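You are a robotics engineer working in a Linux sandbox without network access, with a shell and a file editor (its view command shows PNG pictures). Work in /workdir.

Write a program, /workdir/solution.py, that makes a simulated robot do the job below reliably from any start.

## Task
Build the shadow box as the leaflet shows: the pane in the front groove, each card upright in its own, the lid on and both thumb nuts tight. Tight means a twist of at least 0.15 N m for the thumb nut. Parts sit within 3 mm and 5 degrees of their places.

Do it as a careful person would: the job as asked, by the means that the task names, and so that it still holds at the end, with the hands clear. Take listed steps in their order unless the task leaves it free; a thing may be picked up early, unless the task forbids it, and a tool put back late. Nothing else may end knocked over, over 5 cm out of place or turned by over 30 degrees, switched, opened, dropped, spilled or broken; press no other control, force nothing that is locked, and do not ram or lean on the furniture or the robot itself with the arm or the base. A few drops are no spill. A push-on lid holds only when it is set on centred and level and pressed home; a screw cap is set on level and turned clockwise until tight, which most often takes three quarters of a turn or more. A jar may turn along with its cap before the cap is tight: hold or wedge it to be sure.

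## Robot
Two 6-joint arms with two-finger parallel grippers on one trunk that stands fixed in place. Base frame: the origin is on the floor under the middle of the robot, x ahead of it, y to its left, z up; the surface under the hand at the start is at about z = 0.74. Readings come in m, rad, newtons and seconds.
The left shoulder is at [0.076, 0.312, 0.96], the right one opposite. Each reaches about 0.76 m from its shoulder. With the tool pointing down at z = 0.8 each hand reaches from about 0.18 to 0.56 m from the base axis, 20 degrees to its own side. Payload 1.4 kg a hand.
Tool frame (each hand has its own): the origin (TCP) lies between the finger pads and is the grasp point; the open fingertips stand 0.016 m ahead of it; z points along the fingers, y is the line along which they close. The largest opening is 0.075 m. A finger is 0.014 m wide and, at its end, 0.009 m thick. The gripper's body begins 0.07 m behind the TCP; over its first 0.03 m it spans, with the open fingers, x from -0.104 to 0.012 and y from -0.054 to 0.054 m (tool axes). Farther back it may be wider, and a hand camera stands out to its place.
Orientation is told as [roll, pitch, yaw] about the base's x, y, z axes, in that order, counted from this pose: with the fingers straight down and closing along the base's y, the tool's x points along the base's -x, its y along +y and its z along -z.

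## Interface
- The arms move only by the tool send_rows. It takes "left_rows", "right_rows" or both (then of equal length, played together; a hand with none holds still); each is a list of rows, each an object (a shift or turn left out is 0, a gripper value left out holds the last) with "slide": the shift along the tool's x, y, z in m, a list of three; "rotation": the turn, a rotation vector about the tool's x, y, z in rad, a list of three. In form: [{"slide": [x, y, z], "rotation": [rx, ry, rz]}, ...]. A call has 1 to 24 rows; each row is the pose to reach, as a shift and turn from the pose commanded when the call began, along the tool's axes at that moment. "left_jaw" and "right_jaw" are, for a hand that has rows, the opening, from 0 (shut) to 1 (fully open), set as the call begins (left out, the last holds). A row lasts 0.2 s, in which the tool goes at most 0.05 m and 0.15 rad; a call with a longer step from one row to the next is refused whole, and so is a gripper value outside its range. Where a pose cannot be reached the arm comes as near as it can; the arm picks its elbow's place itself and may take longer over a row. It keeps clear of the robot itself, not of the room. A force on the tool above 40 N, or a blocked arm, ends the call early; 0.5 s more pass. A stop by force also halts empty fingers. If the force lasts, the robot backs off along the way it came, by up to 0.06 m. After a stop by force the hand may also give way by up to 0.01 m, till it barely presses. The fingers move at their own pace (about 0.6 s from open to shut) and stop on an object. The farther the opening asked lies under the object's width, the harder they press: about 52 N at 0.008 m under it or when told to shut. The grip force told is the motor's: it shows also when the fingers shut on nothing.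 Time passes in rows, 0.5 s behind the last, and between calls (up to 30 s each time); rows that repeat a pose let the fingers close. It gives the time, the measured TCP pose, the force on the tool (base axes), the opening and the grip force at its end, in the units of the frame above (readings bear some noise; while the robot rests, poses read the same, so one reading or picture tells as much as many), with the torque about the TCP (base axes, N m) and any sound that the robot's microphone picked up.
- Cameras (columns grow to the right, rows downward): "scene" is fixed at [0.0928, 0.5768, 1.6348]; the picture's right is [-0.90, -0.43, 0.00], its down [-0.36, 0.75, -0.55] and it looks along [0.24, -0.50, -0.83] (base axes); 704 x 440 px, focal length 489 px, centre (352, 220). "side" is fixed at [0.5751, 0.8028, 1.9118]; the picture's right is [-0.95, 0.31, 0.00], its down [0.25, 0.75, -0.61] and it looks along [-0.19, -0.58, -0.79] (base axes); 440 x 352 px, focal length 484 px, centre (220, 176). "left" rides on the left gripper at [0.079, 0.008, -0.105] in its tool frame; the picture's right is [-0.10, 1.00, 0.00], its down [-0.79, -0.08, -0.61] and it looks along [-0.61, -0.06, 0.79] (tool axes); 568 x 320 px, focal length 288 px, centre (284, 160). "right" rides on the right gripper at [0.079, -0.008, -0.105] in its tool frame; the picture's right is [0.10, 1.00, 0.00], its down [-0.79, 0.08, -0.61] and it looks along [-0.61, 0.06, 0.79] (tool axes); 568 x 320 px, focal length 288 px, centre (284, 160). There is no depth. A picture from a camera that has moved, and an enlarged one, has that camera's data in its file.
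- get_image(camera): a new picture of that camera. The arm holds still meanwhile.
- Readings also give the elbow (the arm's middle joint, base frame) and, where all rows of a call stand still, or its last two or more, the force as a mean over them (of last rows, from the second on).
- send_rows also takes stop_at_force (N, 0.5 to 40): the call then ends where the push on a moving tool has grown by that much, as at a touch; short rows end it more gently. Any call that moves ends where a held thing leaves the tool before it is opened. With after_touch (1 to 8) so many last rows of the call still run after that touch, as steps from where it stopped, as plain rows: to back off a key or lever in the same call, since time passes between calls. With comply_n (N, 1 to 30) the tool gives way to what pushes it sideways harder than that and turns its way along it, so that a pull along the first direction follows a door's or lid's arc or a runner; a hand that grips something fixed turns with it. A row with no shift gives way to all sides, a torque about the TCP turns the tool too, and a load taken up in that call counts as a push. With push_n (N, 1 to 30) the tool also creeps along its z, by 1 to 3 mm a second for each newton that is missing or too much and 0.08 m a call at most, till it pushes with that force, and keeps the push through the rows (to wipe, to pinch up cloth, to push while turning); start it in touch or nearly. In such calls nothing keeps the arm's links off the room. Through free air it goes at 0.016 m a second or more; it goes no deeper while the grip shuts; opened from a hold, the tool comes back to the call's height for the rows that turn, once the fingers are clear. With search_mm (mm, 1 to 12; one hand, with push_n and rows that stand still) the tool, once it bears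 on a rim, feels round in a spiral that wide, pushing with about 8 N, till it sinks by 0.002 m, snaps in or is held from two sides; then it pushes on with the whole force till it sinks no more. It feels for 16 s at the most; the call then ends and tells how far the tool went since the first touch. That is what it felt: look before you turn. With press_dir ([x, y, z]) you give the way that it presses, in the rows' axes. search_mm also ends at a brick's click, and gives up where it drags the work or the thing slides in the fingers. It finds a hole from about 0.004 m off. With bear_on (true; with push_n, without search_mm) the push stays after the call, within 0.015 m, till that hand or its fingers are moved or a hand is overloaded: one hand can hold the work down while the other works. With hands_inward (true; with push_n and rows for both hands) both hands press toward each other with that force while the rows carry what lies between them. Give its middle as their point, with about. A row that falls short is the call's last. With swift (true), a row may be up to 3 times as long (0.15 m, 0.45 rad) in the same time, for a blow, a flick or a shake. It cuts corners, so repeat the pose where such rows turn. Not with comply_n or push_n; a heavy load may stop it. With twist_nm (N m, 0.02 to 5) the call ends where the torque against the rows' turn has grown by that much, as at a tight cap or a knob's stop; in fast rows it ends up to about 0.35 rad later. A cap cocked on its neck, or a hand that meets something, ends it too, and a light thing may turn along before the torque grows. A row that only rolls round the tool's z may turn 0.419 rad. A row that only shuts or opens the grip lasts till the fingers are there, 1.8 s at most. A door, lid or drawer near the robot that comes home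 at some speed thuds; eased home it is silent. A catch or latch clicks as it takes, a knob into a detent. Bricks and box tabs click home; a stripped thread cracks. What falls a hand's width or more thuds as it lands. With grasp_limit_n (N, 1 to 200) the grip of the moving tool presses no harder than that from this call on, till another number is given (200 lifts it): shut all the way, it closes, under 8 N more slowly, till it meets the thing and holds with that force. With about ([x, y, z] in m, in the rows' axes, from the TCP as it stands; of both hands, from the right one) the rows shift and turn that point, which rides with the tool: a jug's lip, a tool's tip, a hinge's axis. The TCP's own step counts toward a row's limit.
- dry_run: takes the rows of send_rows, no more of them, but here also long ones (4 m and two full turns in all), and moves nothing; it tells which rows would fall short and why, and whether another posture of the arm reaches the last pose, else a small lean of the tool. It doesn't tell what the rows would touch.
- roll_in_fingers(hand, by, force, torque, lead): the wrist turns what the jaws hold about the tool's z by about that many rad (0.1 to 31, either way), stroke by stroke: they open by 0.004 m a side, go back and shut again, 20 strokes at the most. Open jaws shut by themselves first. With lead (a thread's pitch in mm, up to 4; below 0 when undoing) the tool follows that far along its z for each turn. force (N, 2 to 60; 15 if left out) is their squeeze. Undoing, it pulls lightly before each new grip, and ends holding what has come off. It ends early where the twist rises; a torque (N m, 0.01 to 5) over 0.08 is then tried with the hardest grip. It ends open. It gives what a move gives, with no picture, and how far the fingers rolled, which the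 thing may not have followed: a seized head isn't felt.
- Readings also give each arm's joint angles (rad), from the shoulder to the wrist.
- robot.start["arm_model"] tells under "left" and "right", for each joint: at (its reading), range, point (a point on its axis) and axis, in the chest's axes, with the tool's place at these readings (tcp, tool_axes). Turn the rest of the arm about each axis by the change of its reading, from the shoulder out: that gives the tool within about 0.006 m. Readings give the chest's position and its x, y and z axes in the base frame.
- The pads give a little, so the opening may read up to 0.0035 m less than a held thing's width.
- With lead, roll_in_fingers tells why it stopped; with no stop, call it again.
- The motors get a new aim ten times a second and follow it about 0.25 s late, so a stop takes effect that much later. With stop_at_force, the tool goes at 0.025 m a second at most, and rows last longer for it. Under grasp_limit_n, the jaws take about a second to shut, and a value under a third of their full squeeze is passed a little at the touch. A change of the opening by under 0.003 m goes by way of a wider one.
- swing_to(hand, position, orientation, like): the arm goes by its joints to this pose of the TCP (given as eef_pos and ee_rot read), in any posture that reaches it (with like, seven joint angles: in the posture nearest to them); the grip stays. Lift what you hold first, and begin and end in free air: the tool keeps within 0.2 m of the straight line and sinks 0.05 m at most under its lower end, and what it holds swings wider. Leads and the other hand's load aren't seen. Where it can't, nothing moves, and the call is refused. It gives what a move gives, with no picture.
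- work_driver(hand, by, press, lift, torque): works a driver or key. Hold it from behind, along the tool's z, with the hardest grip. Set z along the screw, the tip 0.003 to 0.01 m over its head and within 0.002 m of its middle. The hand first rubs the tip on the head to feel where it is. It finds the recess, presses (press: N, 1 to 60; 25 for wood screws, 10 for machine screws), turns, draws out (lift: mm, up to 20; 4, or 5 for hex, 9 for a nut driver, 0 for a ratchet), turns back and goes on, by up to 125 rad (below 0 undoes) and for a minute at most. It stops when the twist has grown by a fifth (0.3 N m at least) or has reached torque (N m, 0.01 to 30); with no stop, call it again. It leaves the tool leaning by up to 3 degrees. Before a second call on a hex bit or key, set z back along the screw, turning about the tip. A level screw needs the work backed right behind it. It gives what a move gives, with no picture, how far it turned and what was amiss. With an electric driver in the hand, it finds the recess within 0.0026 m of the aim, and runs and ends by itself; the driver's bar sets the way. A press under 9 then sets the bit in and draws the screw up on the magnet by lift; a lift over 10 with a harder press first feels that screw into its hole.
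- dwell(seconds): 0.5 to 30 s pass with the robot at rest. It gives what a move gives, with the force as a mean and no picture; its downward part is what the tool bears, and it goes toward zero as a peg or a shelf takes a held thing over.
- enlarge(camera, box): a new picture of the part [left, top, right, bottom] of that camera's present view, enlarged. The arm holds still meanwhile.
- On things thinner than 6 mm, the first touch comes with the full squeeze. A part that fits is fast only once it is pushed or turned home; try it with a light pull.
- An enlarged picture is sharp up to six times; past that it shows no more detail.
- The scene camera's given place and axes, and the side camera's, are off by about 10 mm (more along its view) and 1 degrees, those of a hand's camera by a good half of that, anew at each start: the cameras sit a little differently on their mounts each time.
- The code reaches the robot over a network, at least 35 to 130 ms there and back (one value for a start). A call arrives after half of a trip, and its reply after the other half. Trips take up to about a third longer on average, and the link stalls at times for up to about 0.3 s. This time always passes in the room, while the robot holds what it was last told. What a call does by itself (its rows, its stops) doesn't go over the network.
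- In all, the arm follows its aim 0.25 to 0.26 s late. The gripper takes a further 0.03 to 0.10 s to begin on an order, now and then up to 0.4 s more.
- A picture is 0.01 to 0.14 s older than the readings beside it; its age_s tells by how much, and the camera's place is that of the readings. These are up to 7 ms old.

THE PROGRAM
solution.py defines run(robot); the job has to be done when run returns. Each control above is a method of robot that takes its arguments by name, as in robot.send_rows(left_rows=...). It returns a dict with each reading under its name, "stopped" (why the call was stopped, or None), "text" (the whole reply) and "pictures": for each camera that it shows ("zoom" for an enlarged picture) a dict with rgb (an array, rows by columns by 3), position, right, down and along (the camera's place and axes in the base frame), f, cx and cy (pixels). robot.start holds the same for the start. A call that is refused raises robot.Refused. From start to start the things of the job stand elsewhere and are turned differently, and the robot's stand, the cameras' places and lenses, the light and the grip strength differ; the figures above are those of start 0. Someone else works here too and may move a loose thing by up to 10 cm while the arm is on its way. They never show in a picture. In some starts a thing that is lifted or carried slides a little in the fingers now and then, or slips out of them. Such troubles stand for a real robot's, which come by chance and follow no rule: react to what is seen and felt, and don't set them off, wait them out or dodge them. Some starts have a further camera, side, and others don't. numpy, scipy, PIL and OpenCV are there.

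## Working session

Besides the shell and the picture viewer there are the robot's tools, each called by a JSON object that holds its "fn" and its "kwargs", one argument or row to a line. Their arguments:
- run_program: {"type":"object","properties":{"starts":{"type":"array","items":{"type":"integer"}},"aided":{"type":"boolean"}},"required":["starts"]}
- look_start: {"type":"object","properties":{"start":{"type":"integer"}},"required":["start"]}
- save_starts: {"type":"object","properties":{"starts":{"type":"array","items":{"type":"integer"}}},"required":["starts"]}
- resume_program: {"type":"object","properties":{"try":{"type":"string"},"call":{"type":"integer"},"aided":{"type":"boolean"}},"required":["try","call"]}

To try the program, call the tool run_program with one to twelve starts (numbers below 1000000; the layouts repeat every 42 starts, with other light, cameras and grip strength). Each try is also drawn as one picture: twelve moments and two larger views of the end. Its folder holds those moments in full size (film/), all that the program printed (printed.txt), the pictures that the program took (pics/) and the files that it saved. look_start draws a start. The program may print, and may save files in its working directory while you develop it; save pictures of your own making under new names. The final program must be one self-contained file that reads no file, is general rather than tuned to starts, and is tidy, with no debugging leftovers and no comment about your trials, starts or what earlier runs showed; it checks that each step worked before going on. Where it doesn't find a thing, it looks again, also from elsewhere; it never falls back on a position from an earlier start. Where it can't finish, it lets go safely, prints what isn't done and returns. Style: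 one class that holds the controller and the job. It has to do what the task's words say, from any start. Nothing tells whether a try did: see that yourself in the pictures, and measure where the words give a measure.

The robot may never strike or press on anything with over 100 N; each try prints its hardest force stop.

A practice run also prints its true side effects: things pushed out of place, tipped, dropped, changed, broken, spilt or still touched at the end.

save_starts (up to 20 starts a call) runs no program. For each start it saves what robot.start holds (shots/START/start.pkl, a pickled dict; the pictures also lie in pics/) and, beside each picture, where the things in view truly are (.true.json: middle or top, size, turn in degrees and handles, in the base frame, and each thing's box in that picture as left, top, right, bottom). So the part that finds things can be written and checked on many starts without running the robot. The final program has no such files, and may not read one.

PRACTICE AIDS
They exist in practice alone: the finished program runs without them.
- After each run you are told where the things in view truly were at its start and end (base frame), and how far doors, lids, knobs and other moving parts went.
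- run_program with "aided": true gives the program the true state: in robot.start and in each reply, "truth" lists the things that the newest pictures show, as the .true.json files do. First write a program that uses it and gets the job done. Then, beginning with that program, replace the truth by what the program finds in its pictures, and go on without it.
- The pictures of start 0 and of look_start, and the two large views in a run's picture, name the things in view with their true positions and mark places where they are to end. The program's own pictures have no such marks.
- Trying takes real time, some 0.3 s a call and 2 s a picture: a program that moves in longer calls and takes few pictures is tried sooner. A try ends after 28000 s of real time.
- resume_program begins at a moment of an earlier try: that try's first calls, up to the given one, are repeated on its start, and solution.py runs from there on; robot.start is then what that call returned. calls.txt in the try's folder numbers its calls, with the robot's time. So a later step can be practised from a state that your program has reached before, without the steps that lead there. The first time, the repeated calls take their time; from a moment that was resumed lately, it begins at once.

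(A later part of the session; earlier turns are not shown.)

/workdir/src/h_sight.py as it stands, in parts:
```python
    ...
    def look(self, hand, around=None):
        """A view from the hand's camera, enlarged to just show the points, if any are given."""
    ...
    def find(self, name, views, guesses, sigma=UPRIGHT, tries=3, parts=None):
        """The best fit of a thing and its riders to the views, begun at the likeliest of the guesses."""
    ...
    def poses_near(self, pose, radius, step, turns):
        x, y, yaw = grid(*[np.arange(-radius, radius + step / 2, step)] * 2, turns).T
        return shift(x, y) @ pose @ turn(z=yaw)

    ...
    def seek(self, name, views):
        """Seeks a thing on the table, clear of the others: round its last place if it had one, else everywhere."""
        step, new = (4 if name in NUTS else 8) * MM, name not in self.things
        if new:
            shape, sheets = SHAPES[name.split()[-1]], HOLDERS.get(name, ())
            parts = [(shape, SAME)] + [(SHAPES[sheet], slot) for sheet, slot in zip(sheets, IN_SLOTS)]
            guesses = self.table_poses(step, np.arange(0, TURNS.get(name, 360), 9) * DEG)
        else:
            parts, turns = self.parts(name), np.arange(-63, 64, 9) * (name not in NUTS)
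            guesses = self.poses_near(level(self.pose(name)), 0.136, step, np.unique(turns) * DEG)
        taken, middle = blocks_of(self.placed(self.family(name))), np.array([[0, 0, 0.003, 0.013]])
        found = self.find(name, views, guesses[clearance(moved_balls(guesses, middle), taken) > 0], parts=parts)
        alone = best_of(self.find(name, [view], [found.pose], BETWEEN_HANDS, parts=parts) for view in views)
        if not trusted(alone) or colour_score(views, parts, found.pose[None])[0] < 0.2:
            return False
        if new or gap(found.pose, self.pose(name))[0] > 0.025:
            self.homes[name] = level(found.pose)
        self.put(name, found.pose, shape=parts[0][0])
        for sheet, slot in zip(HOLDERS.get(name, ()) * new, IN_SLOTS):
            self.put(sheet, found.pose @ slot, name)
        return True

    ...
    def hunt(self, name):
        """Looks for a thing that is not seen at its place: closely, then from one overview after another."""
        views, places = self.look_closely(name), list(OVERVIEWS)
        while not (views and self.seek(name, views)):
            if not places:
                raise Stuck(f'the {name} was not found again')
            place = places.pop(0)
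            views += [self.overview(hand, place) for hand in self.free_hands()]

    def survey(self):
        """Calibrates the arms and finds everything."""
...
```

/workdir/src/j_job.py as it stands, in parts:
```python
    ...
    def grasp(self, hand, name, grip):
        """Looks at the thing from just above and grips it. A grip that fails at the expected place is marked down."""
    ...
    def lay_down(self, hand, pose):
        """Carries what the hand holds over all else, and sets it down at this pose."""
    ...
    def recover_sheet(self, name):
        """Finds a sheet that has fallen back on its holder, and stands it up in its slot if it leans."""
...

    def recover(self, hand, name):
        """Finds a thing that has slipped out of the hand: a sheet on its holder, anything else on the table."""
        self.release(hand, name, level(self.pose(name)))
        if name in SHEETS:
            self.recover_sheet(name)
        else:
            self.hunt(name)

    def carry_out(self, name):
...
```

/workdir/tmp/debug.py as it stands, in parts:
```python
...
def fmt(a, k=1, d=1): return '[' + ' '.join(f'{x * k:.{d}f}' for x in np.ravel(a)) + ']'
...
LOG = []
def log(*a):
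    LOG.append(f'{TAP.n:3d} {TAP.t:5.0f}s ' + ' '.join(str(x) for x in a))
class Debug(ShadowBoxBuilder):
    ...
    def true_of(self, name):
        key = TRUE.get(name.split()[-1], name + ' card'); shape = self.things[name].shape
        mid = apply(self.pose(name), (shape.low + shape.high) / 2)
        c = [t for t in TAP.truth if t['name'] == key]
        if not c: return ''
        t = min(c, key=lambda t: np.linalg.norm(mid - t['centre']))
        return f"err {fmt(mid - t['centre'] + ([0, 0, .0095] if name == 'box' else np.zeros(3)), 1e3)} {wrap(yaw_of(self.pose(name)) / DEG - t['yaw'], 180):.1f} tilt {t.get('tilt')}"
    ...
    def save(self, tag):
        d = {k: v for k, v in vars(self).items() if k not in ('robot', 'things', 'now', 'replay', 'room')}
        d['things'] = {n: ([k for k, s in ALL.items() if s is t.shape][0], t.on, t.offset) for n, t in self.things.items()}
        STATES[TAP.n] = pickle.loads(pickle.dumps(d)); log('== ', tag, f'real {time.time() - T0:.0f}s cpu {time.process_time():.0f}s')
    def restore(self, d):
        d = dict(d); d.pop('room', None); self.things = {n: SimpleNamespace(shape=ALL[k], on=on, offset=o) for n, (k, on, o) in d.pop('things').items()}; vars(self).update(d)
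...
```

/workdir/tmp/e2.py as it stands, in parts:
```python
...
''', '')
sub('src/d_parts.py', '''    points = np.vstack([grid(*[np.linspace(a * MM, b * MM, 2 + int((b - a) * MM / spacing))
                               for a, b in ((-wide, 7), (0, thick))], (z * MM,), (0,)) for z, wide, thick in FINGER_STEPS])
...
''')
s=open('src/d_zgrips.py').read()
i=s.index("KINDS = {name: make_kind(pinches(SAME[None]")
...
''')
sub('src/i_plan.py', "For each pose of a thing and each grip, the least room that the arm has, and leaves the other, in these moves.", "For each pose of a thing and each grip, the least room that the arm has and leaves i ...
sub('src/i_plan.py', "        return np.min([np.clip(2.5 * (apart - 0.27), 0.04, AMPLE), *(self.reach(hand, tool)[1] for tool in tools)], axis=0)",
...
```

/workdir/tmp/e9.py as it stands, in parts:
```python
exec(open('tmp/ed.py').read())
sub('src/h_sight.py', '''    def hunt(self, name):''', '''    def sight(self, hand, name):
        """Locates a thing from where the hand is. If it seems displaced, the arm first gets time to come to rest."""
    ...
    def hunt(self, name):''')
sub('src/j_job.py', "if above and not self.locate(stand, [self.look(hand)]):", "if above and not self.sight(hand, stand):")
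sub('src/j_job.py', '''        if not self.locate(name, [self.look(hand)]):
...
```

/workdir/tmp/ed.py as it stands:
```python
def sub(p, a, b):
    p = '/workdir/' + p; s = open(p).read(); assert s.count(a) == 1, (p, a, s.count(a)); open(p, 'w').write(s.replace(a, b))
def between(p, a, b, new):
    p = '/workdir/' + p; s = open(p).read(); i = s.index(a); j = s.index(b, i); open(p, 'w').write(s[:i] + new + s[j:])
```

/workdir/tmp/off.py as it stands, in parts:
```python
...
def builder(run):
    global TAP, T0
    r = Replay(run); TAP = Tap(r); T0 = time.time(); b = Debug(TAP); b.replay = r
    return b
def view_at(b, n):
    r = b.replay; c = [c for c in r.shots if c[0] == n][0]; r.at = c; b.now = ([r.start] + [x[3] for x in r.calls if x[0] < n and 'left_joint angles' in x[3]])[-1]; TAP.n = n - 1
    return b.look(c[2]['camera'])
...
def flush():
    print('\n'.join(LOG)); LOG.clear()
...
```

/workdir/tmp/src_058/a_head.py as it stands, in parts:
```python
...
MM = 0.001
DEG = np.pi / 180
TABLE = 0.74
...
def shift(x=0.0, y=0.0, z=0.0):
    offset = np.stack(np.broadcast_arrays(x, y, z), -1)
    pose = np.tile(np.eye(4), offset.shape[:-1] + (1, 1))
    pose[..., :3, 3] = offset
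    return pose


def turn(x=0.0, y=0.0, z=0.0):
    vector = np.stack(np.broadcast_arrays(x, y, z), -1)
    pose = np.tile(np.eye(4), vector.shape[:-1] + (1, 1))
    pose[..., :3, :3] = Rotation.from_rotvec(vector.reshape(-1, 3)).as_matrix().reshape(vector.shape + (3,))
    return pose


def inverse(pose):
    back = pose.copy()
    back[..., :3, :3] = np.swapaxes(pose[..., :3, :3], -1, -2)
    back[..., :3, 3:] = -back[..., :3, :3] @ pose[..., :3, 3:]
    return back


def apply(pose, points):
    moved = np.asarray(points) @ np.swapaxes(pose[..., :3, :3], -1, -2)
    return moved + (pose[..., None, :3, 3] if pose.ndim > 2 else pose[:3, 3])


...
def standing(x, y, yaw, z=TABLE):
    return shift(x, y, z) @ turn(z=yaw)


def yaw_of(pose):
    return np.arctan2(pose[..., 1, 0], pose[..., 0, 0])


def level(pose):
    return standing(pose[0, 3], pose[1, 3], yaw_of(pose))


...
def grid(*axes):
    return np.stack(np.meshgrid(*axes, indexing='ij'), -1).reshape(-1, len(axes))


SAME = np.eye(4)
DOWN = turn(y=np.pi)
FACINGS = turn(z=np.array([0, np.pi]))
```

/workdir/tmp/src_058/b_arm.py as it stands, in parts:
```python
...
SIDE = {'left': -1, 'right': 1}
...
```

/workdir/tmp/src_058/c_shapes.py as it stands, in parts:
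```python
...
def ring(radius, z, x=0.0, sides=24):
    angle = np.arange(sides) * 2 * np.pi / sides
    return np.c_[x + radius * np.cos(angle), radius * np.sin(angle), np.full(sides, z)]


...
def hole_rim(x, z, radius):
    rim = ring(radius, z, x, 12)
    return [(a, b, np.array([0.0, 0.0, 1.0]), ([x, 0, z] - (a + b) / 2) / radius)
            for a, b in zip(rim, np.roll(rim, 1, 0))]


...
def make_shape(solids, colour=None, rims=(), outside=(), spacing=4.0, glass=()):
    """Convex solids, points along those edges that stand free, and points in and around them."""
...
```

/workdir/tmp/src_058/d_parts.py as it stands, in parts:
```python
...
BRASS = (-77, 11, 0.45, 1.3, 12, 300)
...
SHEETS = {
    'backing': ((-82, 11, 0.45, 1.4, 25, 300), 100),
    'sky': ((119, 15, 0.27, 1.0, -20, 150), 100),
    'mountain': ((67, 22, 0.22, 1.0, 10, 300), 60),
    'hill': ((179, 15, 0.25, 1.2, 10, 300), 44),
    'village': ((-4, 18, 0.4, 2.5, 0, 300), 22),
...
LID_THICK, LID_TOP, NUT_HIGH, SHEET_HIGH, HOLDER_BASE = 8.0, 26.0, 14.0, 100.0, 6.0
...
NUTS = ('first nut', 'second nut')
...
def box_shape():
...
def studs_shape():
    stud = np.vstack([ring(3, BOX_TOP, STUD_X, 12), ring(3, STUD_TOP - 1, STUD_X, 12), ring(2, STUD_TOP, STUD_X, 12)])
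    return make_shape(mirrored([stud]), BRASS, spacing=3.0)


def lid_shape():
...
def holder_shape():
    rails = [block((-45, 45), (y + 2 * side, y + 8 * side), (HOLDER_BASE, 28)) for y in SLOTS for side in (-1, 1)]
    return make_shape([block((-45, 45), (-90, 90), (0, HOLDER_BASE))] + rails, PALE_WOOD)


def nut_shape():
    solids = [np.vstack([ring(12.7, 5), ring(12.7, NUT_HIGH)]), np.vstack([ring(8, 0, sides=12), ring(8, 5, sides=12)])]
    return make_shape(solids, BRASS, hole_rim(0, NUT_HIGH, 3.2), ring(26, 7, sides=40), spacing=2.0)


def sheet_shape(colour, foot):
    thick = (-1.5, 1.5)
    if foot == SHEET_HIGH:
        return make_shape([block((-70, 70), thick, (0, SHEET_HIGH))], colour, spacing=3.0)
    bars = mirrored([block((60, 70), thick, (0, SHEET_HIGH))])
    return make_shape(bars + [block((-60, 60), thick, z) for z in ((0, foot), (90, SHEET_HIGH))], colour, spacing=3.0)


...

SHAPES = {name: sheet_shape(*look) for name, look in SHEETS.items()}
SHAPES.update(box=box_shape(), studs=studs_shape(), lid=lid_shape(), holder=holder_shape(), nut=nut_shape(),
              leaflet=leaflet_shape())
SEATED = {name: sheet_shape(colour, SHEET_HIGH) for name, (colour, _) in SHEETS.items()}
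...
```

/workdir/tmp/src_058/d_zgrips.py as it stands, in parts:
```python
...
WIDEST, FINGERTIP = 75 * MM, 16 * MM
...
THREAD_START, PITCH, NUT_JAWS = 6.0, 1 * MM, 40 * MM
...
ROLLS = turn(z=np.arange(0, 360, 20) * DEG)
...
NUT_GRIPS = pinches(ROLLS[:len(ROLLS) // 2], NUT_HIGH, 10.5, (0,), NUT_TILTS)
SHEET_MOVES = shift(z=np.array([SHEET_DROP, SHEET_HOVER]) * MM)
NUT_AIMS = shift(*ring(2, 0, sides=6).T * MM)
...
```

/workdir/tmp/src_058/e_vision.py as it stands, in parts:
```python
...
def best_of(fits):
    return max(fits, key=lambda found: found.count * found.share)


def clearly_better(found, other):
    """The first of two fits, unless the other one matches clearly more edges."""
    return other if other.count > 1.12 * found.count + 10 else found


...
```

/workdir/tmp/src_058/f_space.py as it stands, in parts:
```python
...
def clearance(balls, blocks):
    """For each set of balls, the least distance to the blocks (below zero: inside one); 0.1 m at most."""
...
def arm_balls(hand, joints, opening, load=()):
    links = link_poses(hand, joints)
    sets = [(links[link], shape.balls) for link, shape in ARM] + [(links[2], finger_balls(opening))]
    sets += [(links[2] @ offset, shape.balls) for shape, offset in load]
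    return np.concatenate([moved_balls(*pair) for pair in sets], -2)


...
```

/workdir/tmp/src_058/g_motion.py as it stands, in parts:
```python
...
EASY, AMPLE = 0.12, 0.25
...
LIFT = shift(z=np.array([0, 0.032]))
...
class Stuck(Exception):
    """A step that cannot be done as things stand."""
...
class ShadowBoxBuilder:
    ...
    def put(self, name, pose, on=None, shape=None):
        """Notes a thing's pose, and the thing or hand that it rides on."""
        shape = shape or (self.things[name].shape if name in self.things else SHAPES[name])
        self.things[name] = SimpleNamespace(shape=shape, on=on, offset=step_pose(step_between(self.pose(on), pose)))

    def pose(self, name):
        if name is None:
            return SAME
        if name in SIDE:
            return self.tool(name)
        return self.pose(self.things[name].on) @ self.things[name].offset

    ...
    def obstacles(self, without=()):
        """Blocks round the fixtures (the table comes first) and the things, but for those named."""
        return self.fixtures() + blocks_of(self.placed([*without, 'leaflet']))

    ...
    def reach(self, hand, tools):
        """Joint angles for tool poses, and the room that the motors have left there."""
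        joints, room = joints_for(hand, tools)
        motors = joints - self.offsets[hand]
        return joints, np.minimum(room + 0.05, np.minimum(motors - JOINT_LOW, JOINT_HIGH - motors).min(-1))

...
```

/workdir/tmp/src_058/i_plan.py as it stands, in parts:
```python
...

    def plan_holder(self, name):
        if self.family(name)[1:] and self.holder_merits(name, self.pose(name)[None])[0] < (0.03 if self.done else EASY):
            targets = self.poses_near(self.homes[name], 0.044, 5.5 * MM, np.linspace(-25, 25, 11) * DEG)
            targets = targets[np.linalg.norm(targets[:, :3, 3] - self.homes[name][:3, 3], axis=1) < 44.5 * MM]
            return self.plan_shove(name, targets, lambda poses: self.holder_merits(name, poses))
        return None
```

```bash
cd /workdir && cp tmp/final_056.py solution.py && cat tmp/debug.py && cat tmp/m_nut.py && cat tmp/off.py && cat tmp/ed.py
```

```text
# ================= development harness =================
import pickle, time, traceback, os
np.set_printoptions(precision=4, suppress=True, linewidth=170)
TRUE = {'box': 'box frame', 'pane': 'front pane', 'lid': 'frame lid', 'leaflet': 'shadow box leaflet', 'holder': 'card holder', 'nut': 'thumb nut'}
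def fmt(a, k=1, d=1): return '[' + ' '.join(f'{x * k:.{d}f}' for x in np.ravel(a)) + ']'
def fstep(a, b):
    s = step_between(a, b); return fmt(s[:3], 1e3) + fmt(s[3:], 1 / DEG)
class Tap:
    def __init__(s, robot):
        s.r, s.start, s.Refused, s.n, s.truth, s.t, s.calls = robot, robot.start, robot.Refused, 0, [], 0, []
    def __getattr__(s, name):
        def call(**kw):
            try: r = getattr(s.r, name)(**kw)
            except s.Refused as e: log('REFUSED', e); raise
            s.n += 1; s.t = r.get('t', s.t)
            if r.get('pictures'): s.truth = r.get('truth', [])
            s.calls.append((s.n, name, {k: (len(v) if k.endswith('rows') else v) for k, v in kw.items()}, {k: v for k, v in r.items() if k != 'pictures'}))
            if r.get('stopped') or name not in ('send_rows', 'get_image', 'enlarge') or any(w in r['text'] for w in ('out of reach', 'sound', 'heard')) or 'search_mm' in kw:
                log('  !', name, '|', ' '.join(l for l in r['text'].split('\n') if not l.startswith(('left_', 'right_', 't:', 'chest', 'truth')) and 'joints allow' not in l)[:330])
            return r
        return call
LOG = []
def log(*a):
    LOG.append(f'{TAP.n:3d} {TAP.t:5.0f}s ' + ' '.join(str(x) for x in a))
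class Debug(ShadowBoxBuilder):
    shots = 0
    def true_of(self, name):
        key = TRUE.get(name.split()[-1], name + ' card'); shape = self.things[name].shape
        mid = apply(self.pose(name), (shape.low + shape.high) / 2)
        c = [t for t in TAP.truth if t['name'] == key]
        if not c: return ''
        t = min(c, key=lambda t: np.linalg.norm(mid - t['centre']))
        return f"err {fmt(mid - t['centre'] + ([0, 0, .0095] if name == 'box' else np.zeros(3)), 1e3)} {wrap(yaw_of(self.pose(name)) / DEG - t['yaw'], 180):.1f} tilt {t.get('tilt')}"
    def look(self, hand, around=None):
        v = super().look(hand, around); v.n = TAP.n
        return v
    def find(self, name, views, guesses, *a, **kw):
        t = time.process_time(); f = super().find(name, views, guesses, *a, **kw)
        if len(views) <= 2 and not self.unseen[2:3] or len(views) > 2:
            log('  find', name, [v.n for v in views] if len(views) < 4 else len(views), f'share {f.share:.2f} n {f.count:.0f}', fstep(self.pose(name), f.pose) if name in self.things or name in SIDE else '', f'{time.process_time() - t:.1f}s')
            parts = kw.get('parts') or self.parts(name)
            for v in views if len(views) <= 2 else (): self.draw(v, [(s, f.pose @ o) for s, o in parts], name)
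        return f
    def draw(self, v, items, tag):
        im = cv2.resize(np.clip(v.image, 0, 255).astype(np.uint8)[:, :, ::-1], None, fx=1.5, fy=1.5, interpolation=cv2.INTER_CUBIC)
        for shape, pose in items:
            e = visible_edges(v, shape, pose, v.blockers + items, False, 900)
            for p, o in zip(e.pixels, e.border): cv2.circle(im, tuple(int(round(x * 16)) for x in ((p + .5) * 1.5 - .5)), 12, (0, 255, 0) if o else (255, 0, 255), -1, cv2.LINE_AA, 4)
        cv2.imwrite(f'f{v.n:03d}_{tag.replace(" ", "")}.jpg', im)
    def calibrate_joints(self, views, radius):
        r = super().calibrate_joints(views, radius); log('cal', len(r), 'of', len(views), *[fmt(self.offsets[h], 1 / DEG) for h in SIDE]); return r
    def slide(self, hand, goal, *a, **kw):
        t0 = self.tool(hand); r = super().slide(hand, goal, *a, **kw)
        if VERBOSE: log('    slide', hand[0], fmt(goal[:3, 3] - t0[:3, 3], 1e3), 'left', fstep(self.tool(hand), goal), 'F', fmt(self.now[hand + '_ft_force']), f'w {self.opening(hand) * 1e3:.1f}')
        return r
    def travel(self, hand, goal, *a, **kw):
        r = super().travel(hand, goal, *a, **kw)
        if len(self.unseen) < 3: log('    travel' if r else 'TRAVEL FAILED', hand[0], fmt(goal[:3, 3], 1, 3), 'left', fmt(goal[:3, 3] - self.tool(hand)[:3, 3], 1e3), f'room {self.reach(hand, goal)[1]:.2f} free {self.space(hand)(self.joints(hand)) * 1e3:.0f} w {self.opening(hand) * 1e3:.1f}')
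        return r
    def grasp(self, hand, name, grip):
        log('GRASP', name, hand, fmt(grip[:3, 3], 1e3, 0), f'tilt {np.degrees(np.arcsin(grip[2, 0])):.0f}'); r = super().grasp(hand, name, grip); log('  grasped', r, f'w {self.opening(hand) * 1e3:.1f}'); return r
    def move(self, name, *plan):
        log('SHOVE', name, fstep(level(self.pose(name)), plan[2])); super().move(name, *plan); log('  shoved, off', fstep(plan[2], self.pose(name)), self.true_of(name))
    def align(self, hand, name):
        self.save('a'); LOG.pop()
        r = super().align(hand, name); k = KINDS[name]
        seat = min(k.seats, key=lambda s: sum(gap(self.pose('box') @ s, self.pose(name)) * np.array([1, .05])))
        tb = [t for t in TAP.truth if t['name'] == 'box frame']; tn = [t for t in TAP.truth if t['name'] == TRUE.get(name.split()[-1], name + ' card')]; tr = ''
        if tb and tn:
            tn = min(tn, key=lambda t: np.linalg.norm(t['centre'] - self.pose(name)[:3, 3])); B = standing(*tb[0]['centre'][:2], tb[0]['yaw'] * DEG) @ seat
            sh = self.things[name].shape; mid = (sh.low + sh.high) / 2
            tr = 'mid believed ' + fmt(apply(inverse(self.pose('box') @ seat) @ self.pose(name), mid) - mid, 1e3) + ' true ' + fmt(apply(inverse(B), tn['centre']) - mid, 1e3) + f" tilt {tn['tilt']}"
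        log('  ALIGN', r, fstep(self.pose('box') @ seat, self.pose(name)), tr); return r
    def inspect(self, hand, name, seat, heights):
        self.save('i'); LOG.pop(); STATES[TAP.n]['args'] = hand, name, seat, heights
        r = super().inspect(hand, name, seat, heights); log('  INSPECT', name, r and fmt([r.aside, r.low, r.high], 1e3), self.truth_in_box(name, seat)); return r
    def truth_in_box(self, name, seat):
        tb = [t for t in TAP.truth if t['name'] == 'box frame']; tn = [t for t in TAP.truth if t['name'] == TRUE.get(name.split()[-1], name + ' card')]
        if not (tb and tn): return ''
        tn = min(tn, key=lambda t: np.linalg.norm(t['centre'] - self.pose(name)[:3, 3])); B = standing(*tb[0]['centre'][:2], tb[0]['yaw'] * DEG) @ seat
        sh = self.things[name].shape; mid = (sh.low + sh.high) / 2
        return 'true ' + fmt(apply(inverse(B), tn['centre']) - mid, 1e3) + f" yaw {tn['yaw']} tilt {tn['tilt']} box {tb[0]['centre'][:2]} {tb[0]['yaw']}"
    def roll(self, hand, seat, end, *a, **kw):
        r = super().roll(hand, seat, end, *a, **kw)
        if kw: log(f'  roll {r[0]:.2f} {r[1]} w {self.opening(hand) * 1e3:.1f} F', fmt(self.now[hand + '_ft_force']), 'T', fmt(self.now[hand + '_wrist_torque'], 1, 2))
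        return r
    def tighten(self, hand, seat, start):
        name = STEPS[len(self.done)]; t = self.truth_in_box(name, seat); t0 = self.tool(hand); r = super().tighten(hand, seat, start); log('  TIGHTEN', r, fstep(t0, self.tool(hand)), t); return r
    def regrip(self, hand, name, seat, angle):
        super().regrip(hand, name, seat, angle); log('  regrip', fstep(self.round_stud(seat, angle), self.tool(hand)), f'w {self.opening(hand) * 1e3:.1f}', self.truth_in_box(name, seat)); self.save('g'); LOG.pop()
    def carry_out(self, name):
        try: return super().carry_out(name)
        except Exception: log('EXC', traceback.format_exc()); raise
    def hunt(self, name): log('HUNT', name); super().hunt(name)
    def seek(self, name, views):
        r = super().seek(name, views); log('  SEEK', name, r); return r
    def fetch(self, name): self.save('before ' + name); return super().fetch(name)
    def play(self, hand, *a, **kw):
        held = self.family(hand)
        try: return super().play(hand, *a, **kw)
        except Slipped:
            log('SLIPPED', held); self.save('slipped'); TAP.get_image(camera='scene'); log([t for t in TAP.truth if held[0].split()[-1] in t['name']]); raise
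    def save(self, tag):
        d = {k: v for k, v in vars(self).items() if k not in ('robot', 'things', 'now', 'replay', 'room')}
        d['things'] = {n: ([k for k, s in ALL.items() if s is t.shape][0], t.on, t.offset) for n, t in self.things.items()}
        STATES[TAP.n] = pickle.loads(pickle.dumps(d)); log('== ', tag, f'real {time.time() - T0:.0f}s cpu {time.process_time():.0f}s')
    def restore(self, d):
        d = dict(d); d.pop('room', None); self.things = {n: SimpleNamespace(shape=ALL[k], on=on, offset=o) for n, (k, on, o) in d.pop('things').items()}; vars(self).update(d)
    def survey(self):
        if self.things: return
        try: super().survey()
        except Exception: log('EXC', traceback.format_exc()); raise
        TAP.get_image(camera='scene')
        for n in self.things:
            if self.things[n].on is None: log(n, fmt(self.pose(n)[:3, 3], 1, 3), f'{yaw_of(self.pose(n)) / DEG:.0f}', self.true_of(n), self.family(n)[1:])
        log('wall', self.unseen[0][2][1]); self.save('survey')
ALL = {**SHAPES, **{'seated ' + k: s for k, s in SEATED.items()}}
STATES = {}; VERBOSE = True; RESUME = None
def run(robot):
    global TAP, T0
    TAP = Tap(robot); T0 = time.time()
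    if RESUME:
        folder, call = RESUME; TAP.start = pickle.load(open(f'/workdir/runs/{folder}/start.pkl', 'rb'))
        states, calls = pickle.load(open(f'/workdir/runs/{folder}/dump.pkl', 'rb'))[:2]
        TAP.calls = [c for c in calls if c[0] <= call]; TAP.n = call; STATES.update({k: v for k, v in states.items() if k <= call})
    pickle.dump(dict(TAP.start), open('start.pkl', 'wb'))
    try:
        b = Debug(TAP)
        if RESUME: b.restore(states[max(k for k in states if k <= call)]); b.now = [c[3] for c in TAP.calls if 'left_joint angles' in c[3]][-1]
        main(b)
    except Exception:
        log(traceback.format_exc()); print(traceback.format_exc()[-600:])
    log(f'end real {time.time() - T0:.0f}s cpu {time.process_time():.0f}s')
    open('log.txt', 'w').write('\n'.join(LOG) + '\n'); pickle.dump((STATES, TAP.calls), open('dump.pkl', 'wb'))
_lower = ShadowBoxBuilder.lower_nut
def lower_nut(self, hand, name, seat):
    if name == 'second nut':
        _align = ShadowBoxBuilder.align
        def align(self, hand, name):
            r = _align(self, hand, name)
            if r: self.put('box', shift(1.2 * MM, -1.6 * MM) @ self.pose('box'))
            return r
        ShadowBoxBuilder.align = align; Debug.feel_down = lambda self, hand: False
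        try: return _lower(self, hand, name, seat)
        finally: ShadowBoxBuilder.align = _align
    if not _lower(self, hand, name, seat): return False
    stud = self.pose('box') @ seat
    self.slide(hand, stud @ shift(z=-1 * MM) @ turn(z=-0.25) @ inverse(stud) @ self.tool(hand)); self.align(hand, name)
    r = self.held_by_thread(hand, name, seat); log('PULL', r); return r
Debug.lower_nut = lower_nut
def main(b):
    b.survey(); b.arrange('backing'); b.done = list(SHEETS)
    for name in STEPS[8:]: b.carry_out(name); b.done.append(name)
    log('DONE')
"""offline: rebuild builder + views from a run folder"""
import sys, glob, json, pickle, os, time
import numpy as np, cv2
from PIL import Image
src = ''.join(open(f).read() for f in sorted(glob.glob('/workdir/src/*.py'))) + open('/workdir/tmp/debug.py').read()
open('/workdir/tmp/_built.py', 'w').write(src)
exec(compile(src, '/workdir/tmp/_built.py', 'exec'))
def loadpic(path):
    d = json.load(open(path[:-4] + '.json')); d['rgb'] = np.array(Image.open(path).convert('RGB')); return d
class Replay:
    Refused = Exception
    def __init__(s, run):
        s.run = run
        s.states, s.calls = pickle.load(open(run + '/dump.pkl', 'rb'))[:2]
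        n = int(run.split('start')[-1])
        pics = sorted(glob.glob(run + '/pics/*.png'))
        s.pics = [p for p in pics if not os.path.basename(p).startswith('000_')]
        if os.path.exists(run + '/start.pkl'): s.start = pickle.load(open(run + '/start.pkl', 'rb'))
        else: s.start = pickle.load(open(f'/workdir/shots/{n}/start.pkl', 'rb'))
        s.shots = [c for c in s.calls if c[1] in ('get_image', 'enlarge')]
        s.pic_of = {c[0]: p for c, p in zip(s.shots[::-1], s.pics[::-1])}
        s.at = None
    def get_image(s, **kw):
        c = s.at; return {**c[3], 'pictures': {'x': loadpic(s.pic_of[c[0]])}}
    enlarge = get_image
def builder(run):
    global TAP, T0
    r = Replay(run); TAP = Tap(r); T0 = time.time(); b = Debug(TAP); b.replay = r
    return b
def view_at(b, n):
    r = b.replay; c = [c for c in r.shots if c[0] == n][0]; r.at = c; b.now = ([r.start] + [x[3] for x in r.calls if x[0] < n and 'left_joint angles' in x[3]])[-1]; TAP.n = n - 1
    return b.look(c[2]['camera'])
def all_views(b, upto=10 ** 9):
    return [view_at(b, c[0]) for c in b.replay.shots if c[2]['camera'] in SIDE and c[0] <= upto]
def overlay(v, items, k=1.5):
    im = cv2.resize(np.clip(v.image, 0, 255).astype(np.uint8)[:, :, ::-1], None, fx=k, fy=k, interpolation=cv2.INTER_CUBIC)
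    for shape, pose in items:
        e = visible_edges(v, shape, pose, v.arms + items, False, 900)
        for p, o in zip(e.pixels, e.border): cv2.circle(im, tuple(int(round(x * 16)) for x in ((p + .5) * k - .5)), 12, (0, 255, 0) if o else (255, 0, 255), -1, cv2.LINE_AA, 4)
    return im
def sheet(ims, cols, path='/workdir/tmp/a.png'):
    h, w = ims[0].shape[:2]; ims = [cv2.resize(i, (w, h)) for i in ims]
    ims = ims + [np.zeros_like(ims[0])] * (-len(ims) % cols)
    cv2.imwrite(path, np.vstack([np.hstack(ims[i:i + cols]) for i in range(0, len(ims), cols)]))
def flush():
    print('\n'.join(LOG)); LOG.clear()
def calibrated(s, run=None):
    b = builder(run or f'/workdir/runs/009_start{s}'); views = all_views(b)[:12]
    b.restore(pickle.load(open(f'/workdir/tmp/cal{s}.pkl', 'rb'))); b.aim_views(views)
    TAP.truth = [t for c in b.replay.shots for t in c[3].get('truth', [])]
    return b, views
def sub(p, a, b):
    p = '/workdir/' + p; s = open(p).read(); assert s.count(a) == 1, (p, a, s.count(a)); open(p, 'w').write(s.replace(a, b))
def between(p, a, b, new):
    p = '/workdir/' + p; s = open(p).read(); i = s.index(a); j = s.index(b, i); open(p, 'w').write(s[:i] + new + s[j:])
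```

```bash
cd /workdir && cat > /tmp/e1.py <<'EOF'
exec(open('tmp/ed.py').read())
between('src/d_parts.py', 'def nut_shape():', 'def sheet_shape', '''def nut_shape(tipped):
    """The nut as it rests on the table, tipped by so many degrees about y: its disc and its boss."""
    solids = [apply(turn(y=tipped * DEG), np.vstack([ring(radius, z, sides=sides) for z in ends]))
              for radius, ends, sides in ((12.7, (-4.5, 4.5), 24), (8, (-9.5, -4.5), 12))]
    solids = [solid - [0, 0, np.vstack(solids)[:, 2].min()] for solid in solids]
    rim = hole_rim(0, NUT_HIGH, 3.2) if tipped % 180 == 0 else ()
    return make_shape(solids, BRASS, rim, ring(26, 7, sides=40), spacing=2.0)


''')
sub('src/d_parts.py', '''SHAPES = {name: sheet_shape(*look) for name, look in SHEETS.items()}
SHAPES.update(box=box_shape(), studs=studs_shape(), lid=lid_shape(), holder=holder_shape(), nut=nut_shape(),
''', '''NUT_RESTS = [nut_shape(tipped) for tipped in (0, 47, 90, 180)]
SHAPES = {name: sheet_shape(*look) for name, look in SHEETS.items()}
SHAPES.update(box=box_shape(), studs=studs_shape(), lid=lid_shape(), holder=holder_shape(), nut=NUT_RESTS[0],
''')
sub('src/d_zgrips.py', '''SHEET_MOVES = ''', '''# Grips across a tipped nut's disc, with the hand facing either way: from leaning with the nut to leaning against it.
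LEANS = np.array([(30, 15, 0, -20, -42), (42, 20, 0, -15, -30)]) * DEG
LEANING_GRIPS = turn(y=LEANS) @ FACINGS[:, None] @ DOWN @ shift(z=3 * MM - FINGERTIP)
SHEET_MOVES = ''')
sub('src/h_sight.py', '''    def seek(self, name, views):
''', '''    def which_way_up(self, name, views, place):
        """The best fit of a fallen nut near this place, with the parts that suit the way in which it rests."""
        near = self.poses_near(level(place), 8 * MM, 2 * MM, np.arange(0, 360, 15) * DEG)
        fits = [SimpleNamespace(**vars(self.find(name, views, near, tries=12, parts=parts)), parts=parts)
                for parts in ([(shape, SAME)] for shape in NUT_RESTS)]
        return clearly_better(fits[0], best_of(fits))

    def seek(self, name, views, fallen=False):
''')
sub('src/h_sight.py', '''        alone = best_of(''', '''        if fallen:
            found = self.which_way_up(name, views, found.pose)
            parts = found.parts
        alone = best_of(''')
sub('src/h_sight.py', 'def hunt(self, name):', 'def hunt(self, name, fallen=False):')
sub('src/h_sight.py', 'while not (views and self.seek(name, views)):', 'while not (views and self.seek(name, views, fallen)):')
sub('src/i_plan.py', '''    def plan_holder(self, name):''', '''    def leeway(self, hand, name, tools):
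        """How well the open hand can be at these tool poses round a nut, and rise from there."""
        joints, room = self.reach(hand, tools)
        free = clearance(arm_balls(hand, joints, NUT_JAWS), self.obstacles([name])[1:])
        return np.min([room, self.reach(hand, LIFT[1] @ tools)[1], 10 * free - 0.06], axis=0).clip(max=EASY)

    def plan_turn(self, name):
        """The hand and grip for a nut that lies tipped, and a pose in the open where it is let go, turned upward."""
        shape, start, plans = self.things[name].shape, self.pose(name), []
        rolls = ROLLS if shape is NUT_RESTS[-1] else SAME[None]
        places = standing(*grid(np.arange(0.26, 0.5, 0.03), np.arange(-0.4, 0.3, 0.03), yaw_of(ROLLS)).T)
        way = np.linalg.norm(places[:, :3, 3] - start[:3, 3], axis=1)
        for hand, grips in itertools.product(SIDE, shift(z=max(shape.solids[0][:, 2].mean(), 8 * MM)) @ LEANING_GRIPS):
            here = self.leeway(hand, name, start @ rolls[:, None] @ grips) - 0.02 * np.arange(len(grips))
            there = self.leeway(hand, name, places[:, None] @ grips[[0, -1]]).min(1) - 0.05 * way
            roll, lean = np.unravel_index(here.argmax(), here.shape)
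            grip, tool = rolls[roll] @ grips[lean], places[there.argmax()] @ grips[-1]
            plans.append((here.max() + there.max(), hand, grip, tool @ inverse(grip)))
        merit, hand, grip, target = max(plans, key=lambda plan: plan[0])
        if merit < 0:
            raise Stuck(f'the {name} lies tipped over out of reach')
        return hand, grip, shift(z=TABLE - apply(target, np.vstack(shape.solids))[:, 2].min()) @ target

    def plan_holder(self, name):''')
sub('src/j_job.py', '''    def recover(self, hand, name):''', '''    def recover_nut(self, name):
        """Finds a nut that has fallen, looks again from close by, and turns it over till it stands upright."""
        for _ in range(6):
            self.hunt(name, fallen=True)
            self.hunt(name, fallen=True)
            if self.things[name].shape is NUT_RESTS[0]:
                return
            hand, grip, target = self.plan_turn(name)
            if self.grasp(hand, name, grip):
                self.lay_down(hand, target)
        raise Stuck(f'the {name} does not stand up')

    def recover(self, hand, name):''')
sub('src/j_job.py', '''        if name in SHEETS:
            self.recover_sheet(name)
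        else:
            self.hunt(name)
''', '''        (self.recover_sheet if name in SHEETS else self.recover_nut if name in NUTS else self.hunt)(name)
''')
sub('tmp/debug.py', '''    def hunt(self, name): log('HUNT', name); super().hunt(name)
    def seek(self, name, views):
        r = super().seek(name, views); log('  SEEK', name, r); return r
''', '''    def hunt(self, name, fallen=False): log('HUNT', name); self.save('h'); LOG.pop(); super().hunt(name, fallen)
    def seek(self, name, views, fallen=False):
        r = super().seek(name, views, fallen); log('  SEEK', name, r)
        if fallen: log('  REST', [s is self.things[name].shape for s in NUT_RESTS].index(True), f'yaw {yaw_of(self.pose(name)) / DEG:.0f}', self.true_of(name))
        return r
''')
sub('tmp/debug.py', "for k, s in SEATED.items()}}", "for k, s in SEATED.items()}, **{f'rest{k}': s for k, s in enumerate(NUT_RESTS)}}")
EOF
python /tmp/e1.py
cat > tmp/m_tumble.py <<'EOF'
_closely = Debug.look_closely
def look_closely(self, name):
    views = _closely(self, name)
    for v in views: self.look(v.hand, apply(self.pose(name), grid((-.05, .05), (-.05, .05), (0.007,))))
    return views
Debug.look_closely = look_closely
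def tumble(b, name, drop):
    hand, grip, target = b.plan_turn(name)
    log('TUMBLE', name, hand, fmt(target[:3, 3], 1, 3))
    if b.grasp(hand, name, grip): b.lay_down(hand, shift(z=drop) @ target)
def main(b):
    b.survey()
    a, c = NUTS
    b.put(a, b.pose(a), shape=NUT_RESTS[-1]); tumble(b, a, 0)
    b.hunt(a, True); b.hunt(a, True)
    b.put(a, b.pose(a) @ turn(z=np.pi)); tumble(b, a, 0)
    log('RECOVER', a); b.recover_nut(a)
    b.put(c, b.pose(c), shape=NUT_RESTS[-1]); tumble(b, c, 0.04)
    log('RECOVER', c); b.recover_nut(c)
    log('DONE')
EOF
./mk.sh tmp/m_tumble.py && awk 'length>120' src/*.py; cat > /tmp/t1.py <<'EOF'
exec(open('tmp/off.py').read())
old = {}
exec(''.join(open(f).read() for f in sorted(glob.glob('/workdir/tmp/src_056/[a-d]*.py'))), old)
a, o = SHAPES['nut'], old['SHAPES']['nut']
print(a.points.shape, o.points.shape, abs(np.sort(a.points, 0) - np.sort(o.points, 0)).max(), abs(a.inside - o.inside).max())
for s in NUT_RESTS: print(s.low, s.high, len(s.points), s.solids[0].mean(0))
for run, ns in (('054_start479', (540, 542)), ('026_start177', range(382, 398))):
    b = builder('/workdir/runs/' + run)
    k = max(k for k in b.replay.states if k <= ns[0]); b.restore(b.replay.states[k])
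    name = [n for n in NUTS if n not in b.done][0]
    b.put(name, level(b.pose(name)))
    for c in b.replay.shots:
        if c[0] in ns and c[2]['camera'] in SIDE:
            v = view_at(b, c[0]); TAP.truth = c[3].get('truth', [])
            t = time.time(); r = b.seek(name, [v], True); log('t', time.time() - t)
    flush()
t = time.time(); print(b.plan_turn(name), time.time() - t)
EOF
mkdir -p /tmp/w && cd /tmp/w && sed -i "s#open('tmp/off.py')#open('/workdir/tmp/off.py')#" /tmp/t1.py && python /tmp/t1.py 2>&1 | cut -c1-150 | tail -90
```

```text
(252, 3) (252, 3) 0.0 0.0
[-0.0127 -0.0127  0.    ] [0.0127 0.0127 0.014 ] 252 [-0.      0.      0.0095]
[-0.0124 -0.0127  0.    ] [0.012  0.0127 0.0247] 248 [-0.      0.      0.0124]
[-0.0095 -0.0127  0.    ] [0.0045 0.0127 0.0254] 241 [-0.      0.      0.0127]
[-0.0127 -0.0127  0.    ] [0.0127 0.0127 0.014 ] 256 [0.     0.     0.0045]
540     0s   find second nut [540] share 0.25 n 22 [7.9 -43.5 -0.2][0.0 0.0 -0.6] 0.2s
540     0s   find second nut [540] share 0.24 n 21 [7.9 -43.5 -0.1][0.0 0.0 14.3] 0.5s
540     0s   find second nut [540] share 0.34 n 27 [7.3 -41.9 -0.1][-0.0 0.0 73.3] 0.5s
540     0s   find second nut [540] share 0.36 n 33 [3.8 -39.7 0.3][0.3 -0.1 145.4] 0.5s
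540     0s   find second nut [540] share 0.27 n 32 [8.9 -45.7 0.0][0.1 0.0 59.5] 0.4s
540     0s   find second nut [540] share 0.24 n 21 [7.9 -43.6 -0.2][0.0 0.1 14.3] 0.0s
540     0s   SEEK second nut False
540     0s   REST 0 yaw -2 err [0.3 -0.7 0.0] 84.3 tilt 180
540     0s t 2.202131748199463
542     0s   find second nut [542] share 0.27 n 25 [21.4 49.2 -0.6][-0.1 0.0 0.0] 0.2s
542     0s   find second nut [542] share 0.27 n 24 [18.0 51.2 -0.8][-0.1 -0.1 -105.2] 0.4s
542     0s   find second nut [542] share 0.31 n 29 [23.1 38.9 0.1][0.0 -0.0 108.3] 0.5s
542     0s   find second nut [542] share 0.35 n 30 [12.1 47.3 0.3][-0.0 -0.0 -79.0] 0.5s
542     0s   find second nut [542] share 0.29 n 34 [27.1 47.0 -0.4][0.0 0.0 89.8] 0.6s
542     0s   find second nut [542] share 0.27 n 24 [17.3 51.6 -1.1][-0.1 -0.3 -105.2] 0.0s
542     0s   SEEK second nut False
542     0s   REST 0 yaw -2 err [0.3 -0.7 0.0] 84.3 tilt 180
542     0s t 2.3762831687927246
Traceback (most recent call last):
  File "/tmp/t1.py", line 14, in <module>
    v = view_at(b, c[0]); TAP.truth = c[3].get('truth', [])
  File "<string>", line 32, in view_at
  File "/workdir/tmp/_built.py", line 2002, in look
    v = super().look(hand, around); v.n = TAP.n
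  File "/workdir/tmp/_built.py", line 996, in look
    reply = self.robot.get_image(camera=hand)
  File "/workdir/tmp/_built.py", line 1980, in call
    try: r = getattr(s.r, name)(**kw)
             ~~~~~~~~~~~~~~~~~~^^^^^^
  File "<string>", line 24, in get_image
KeyError: 382
```

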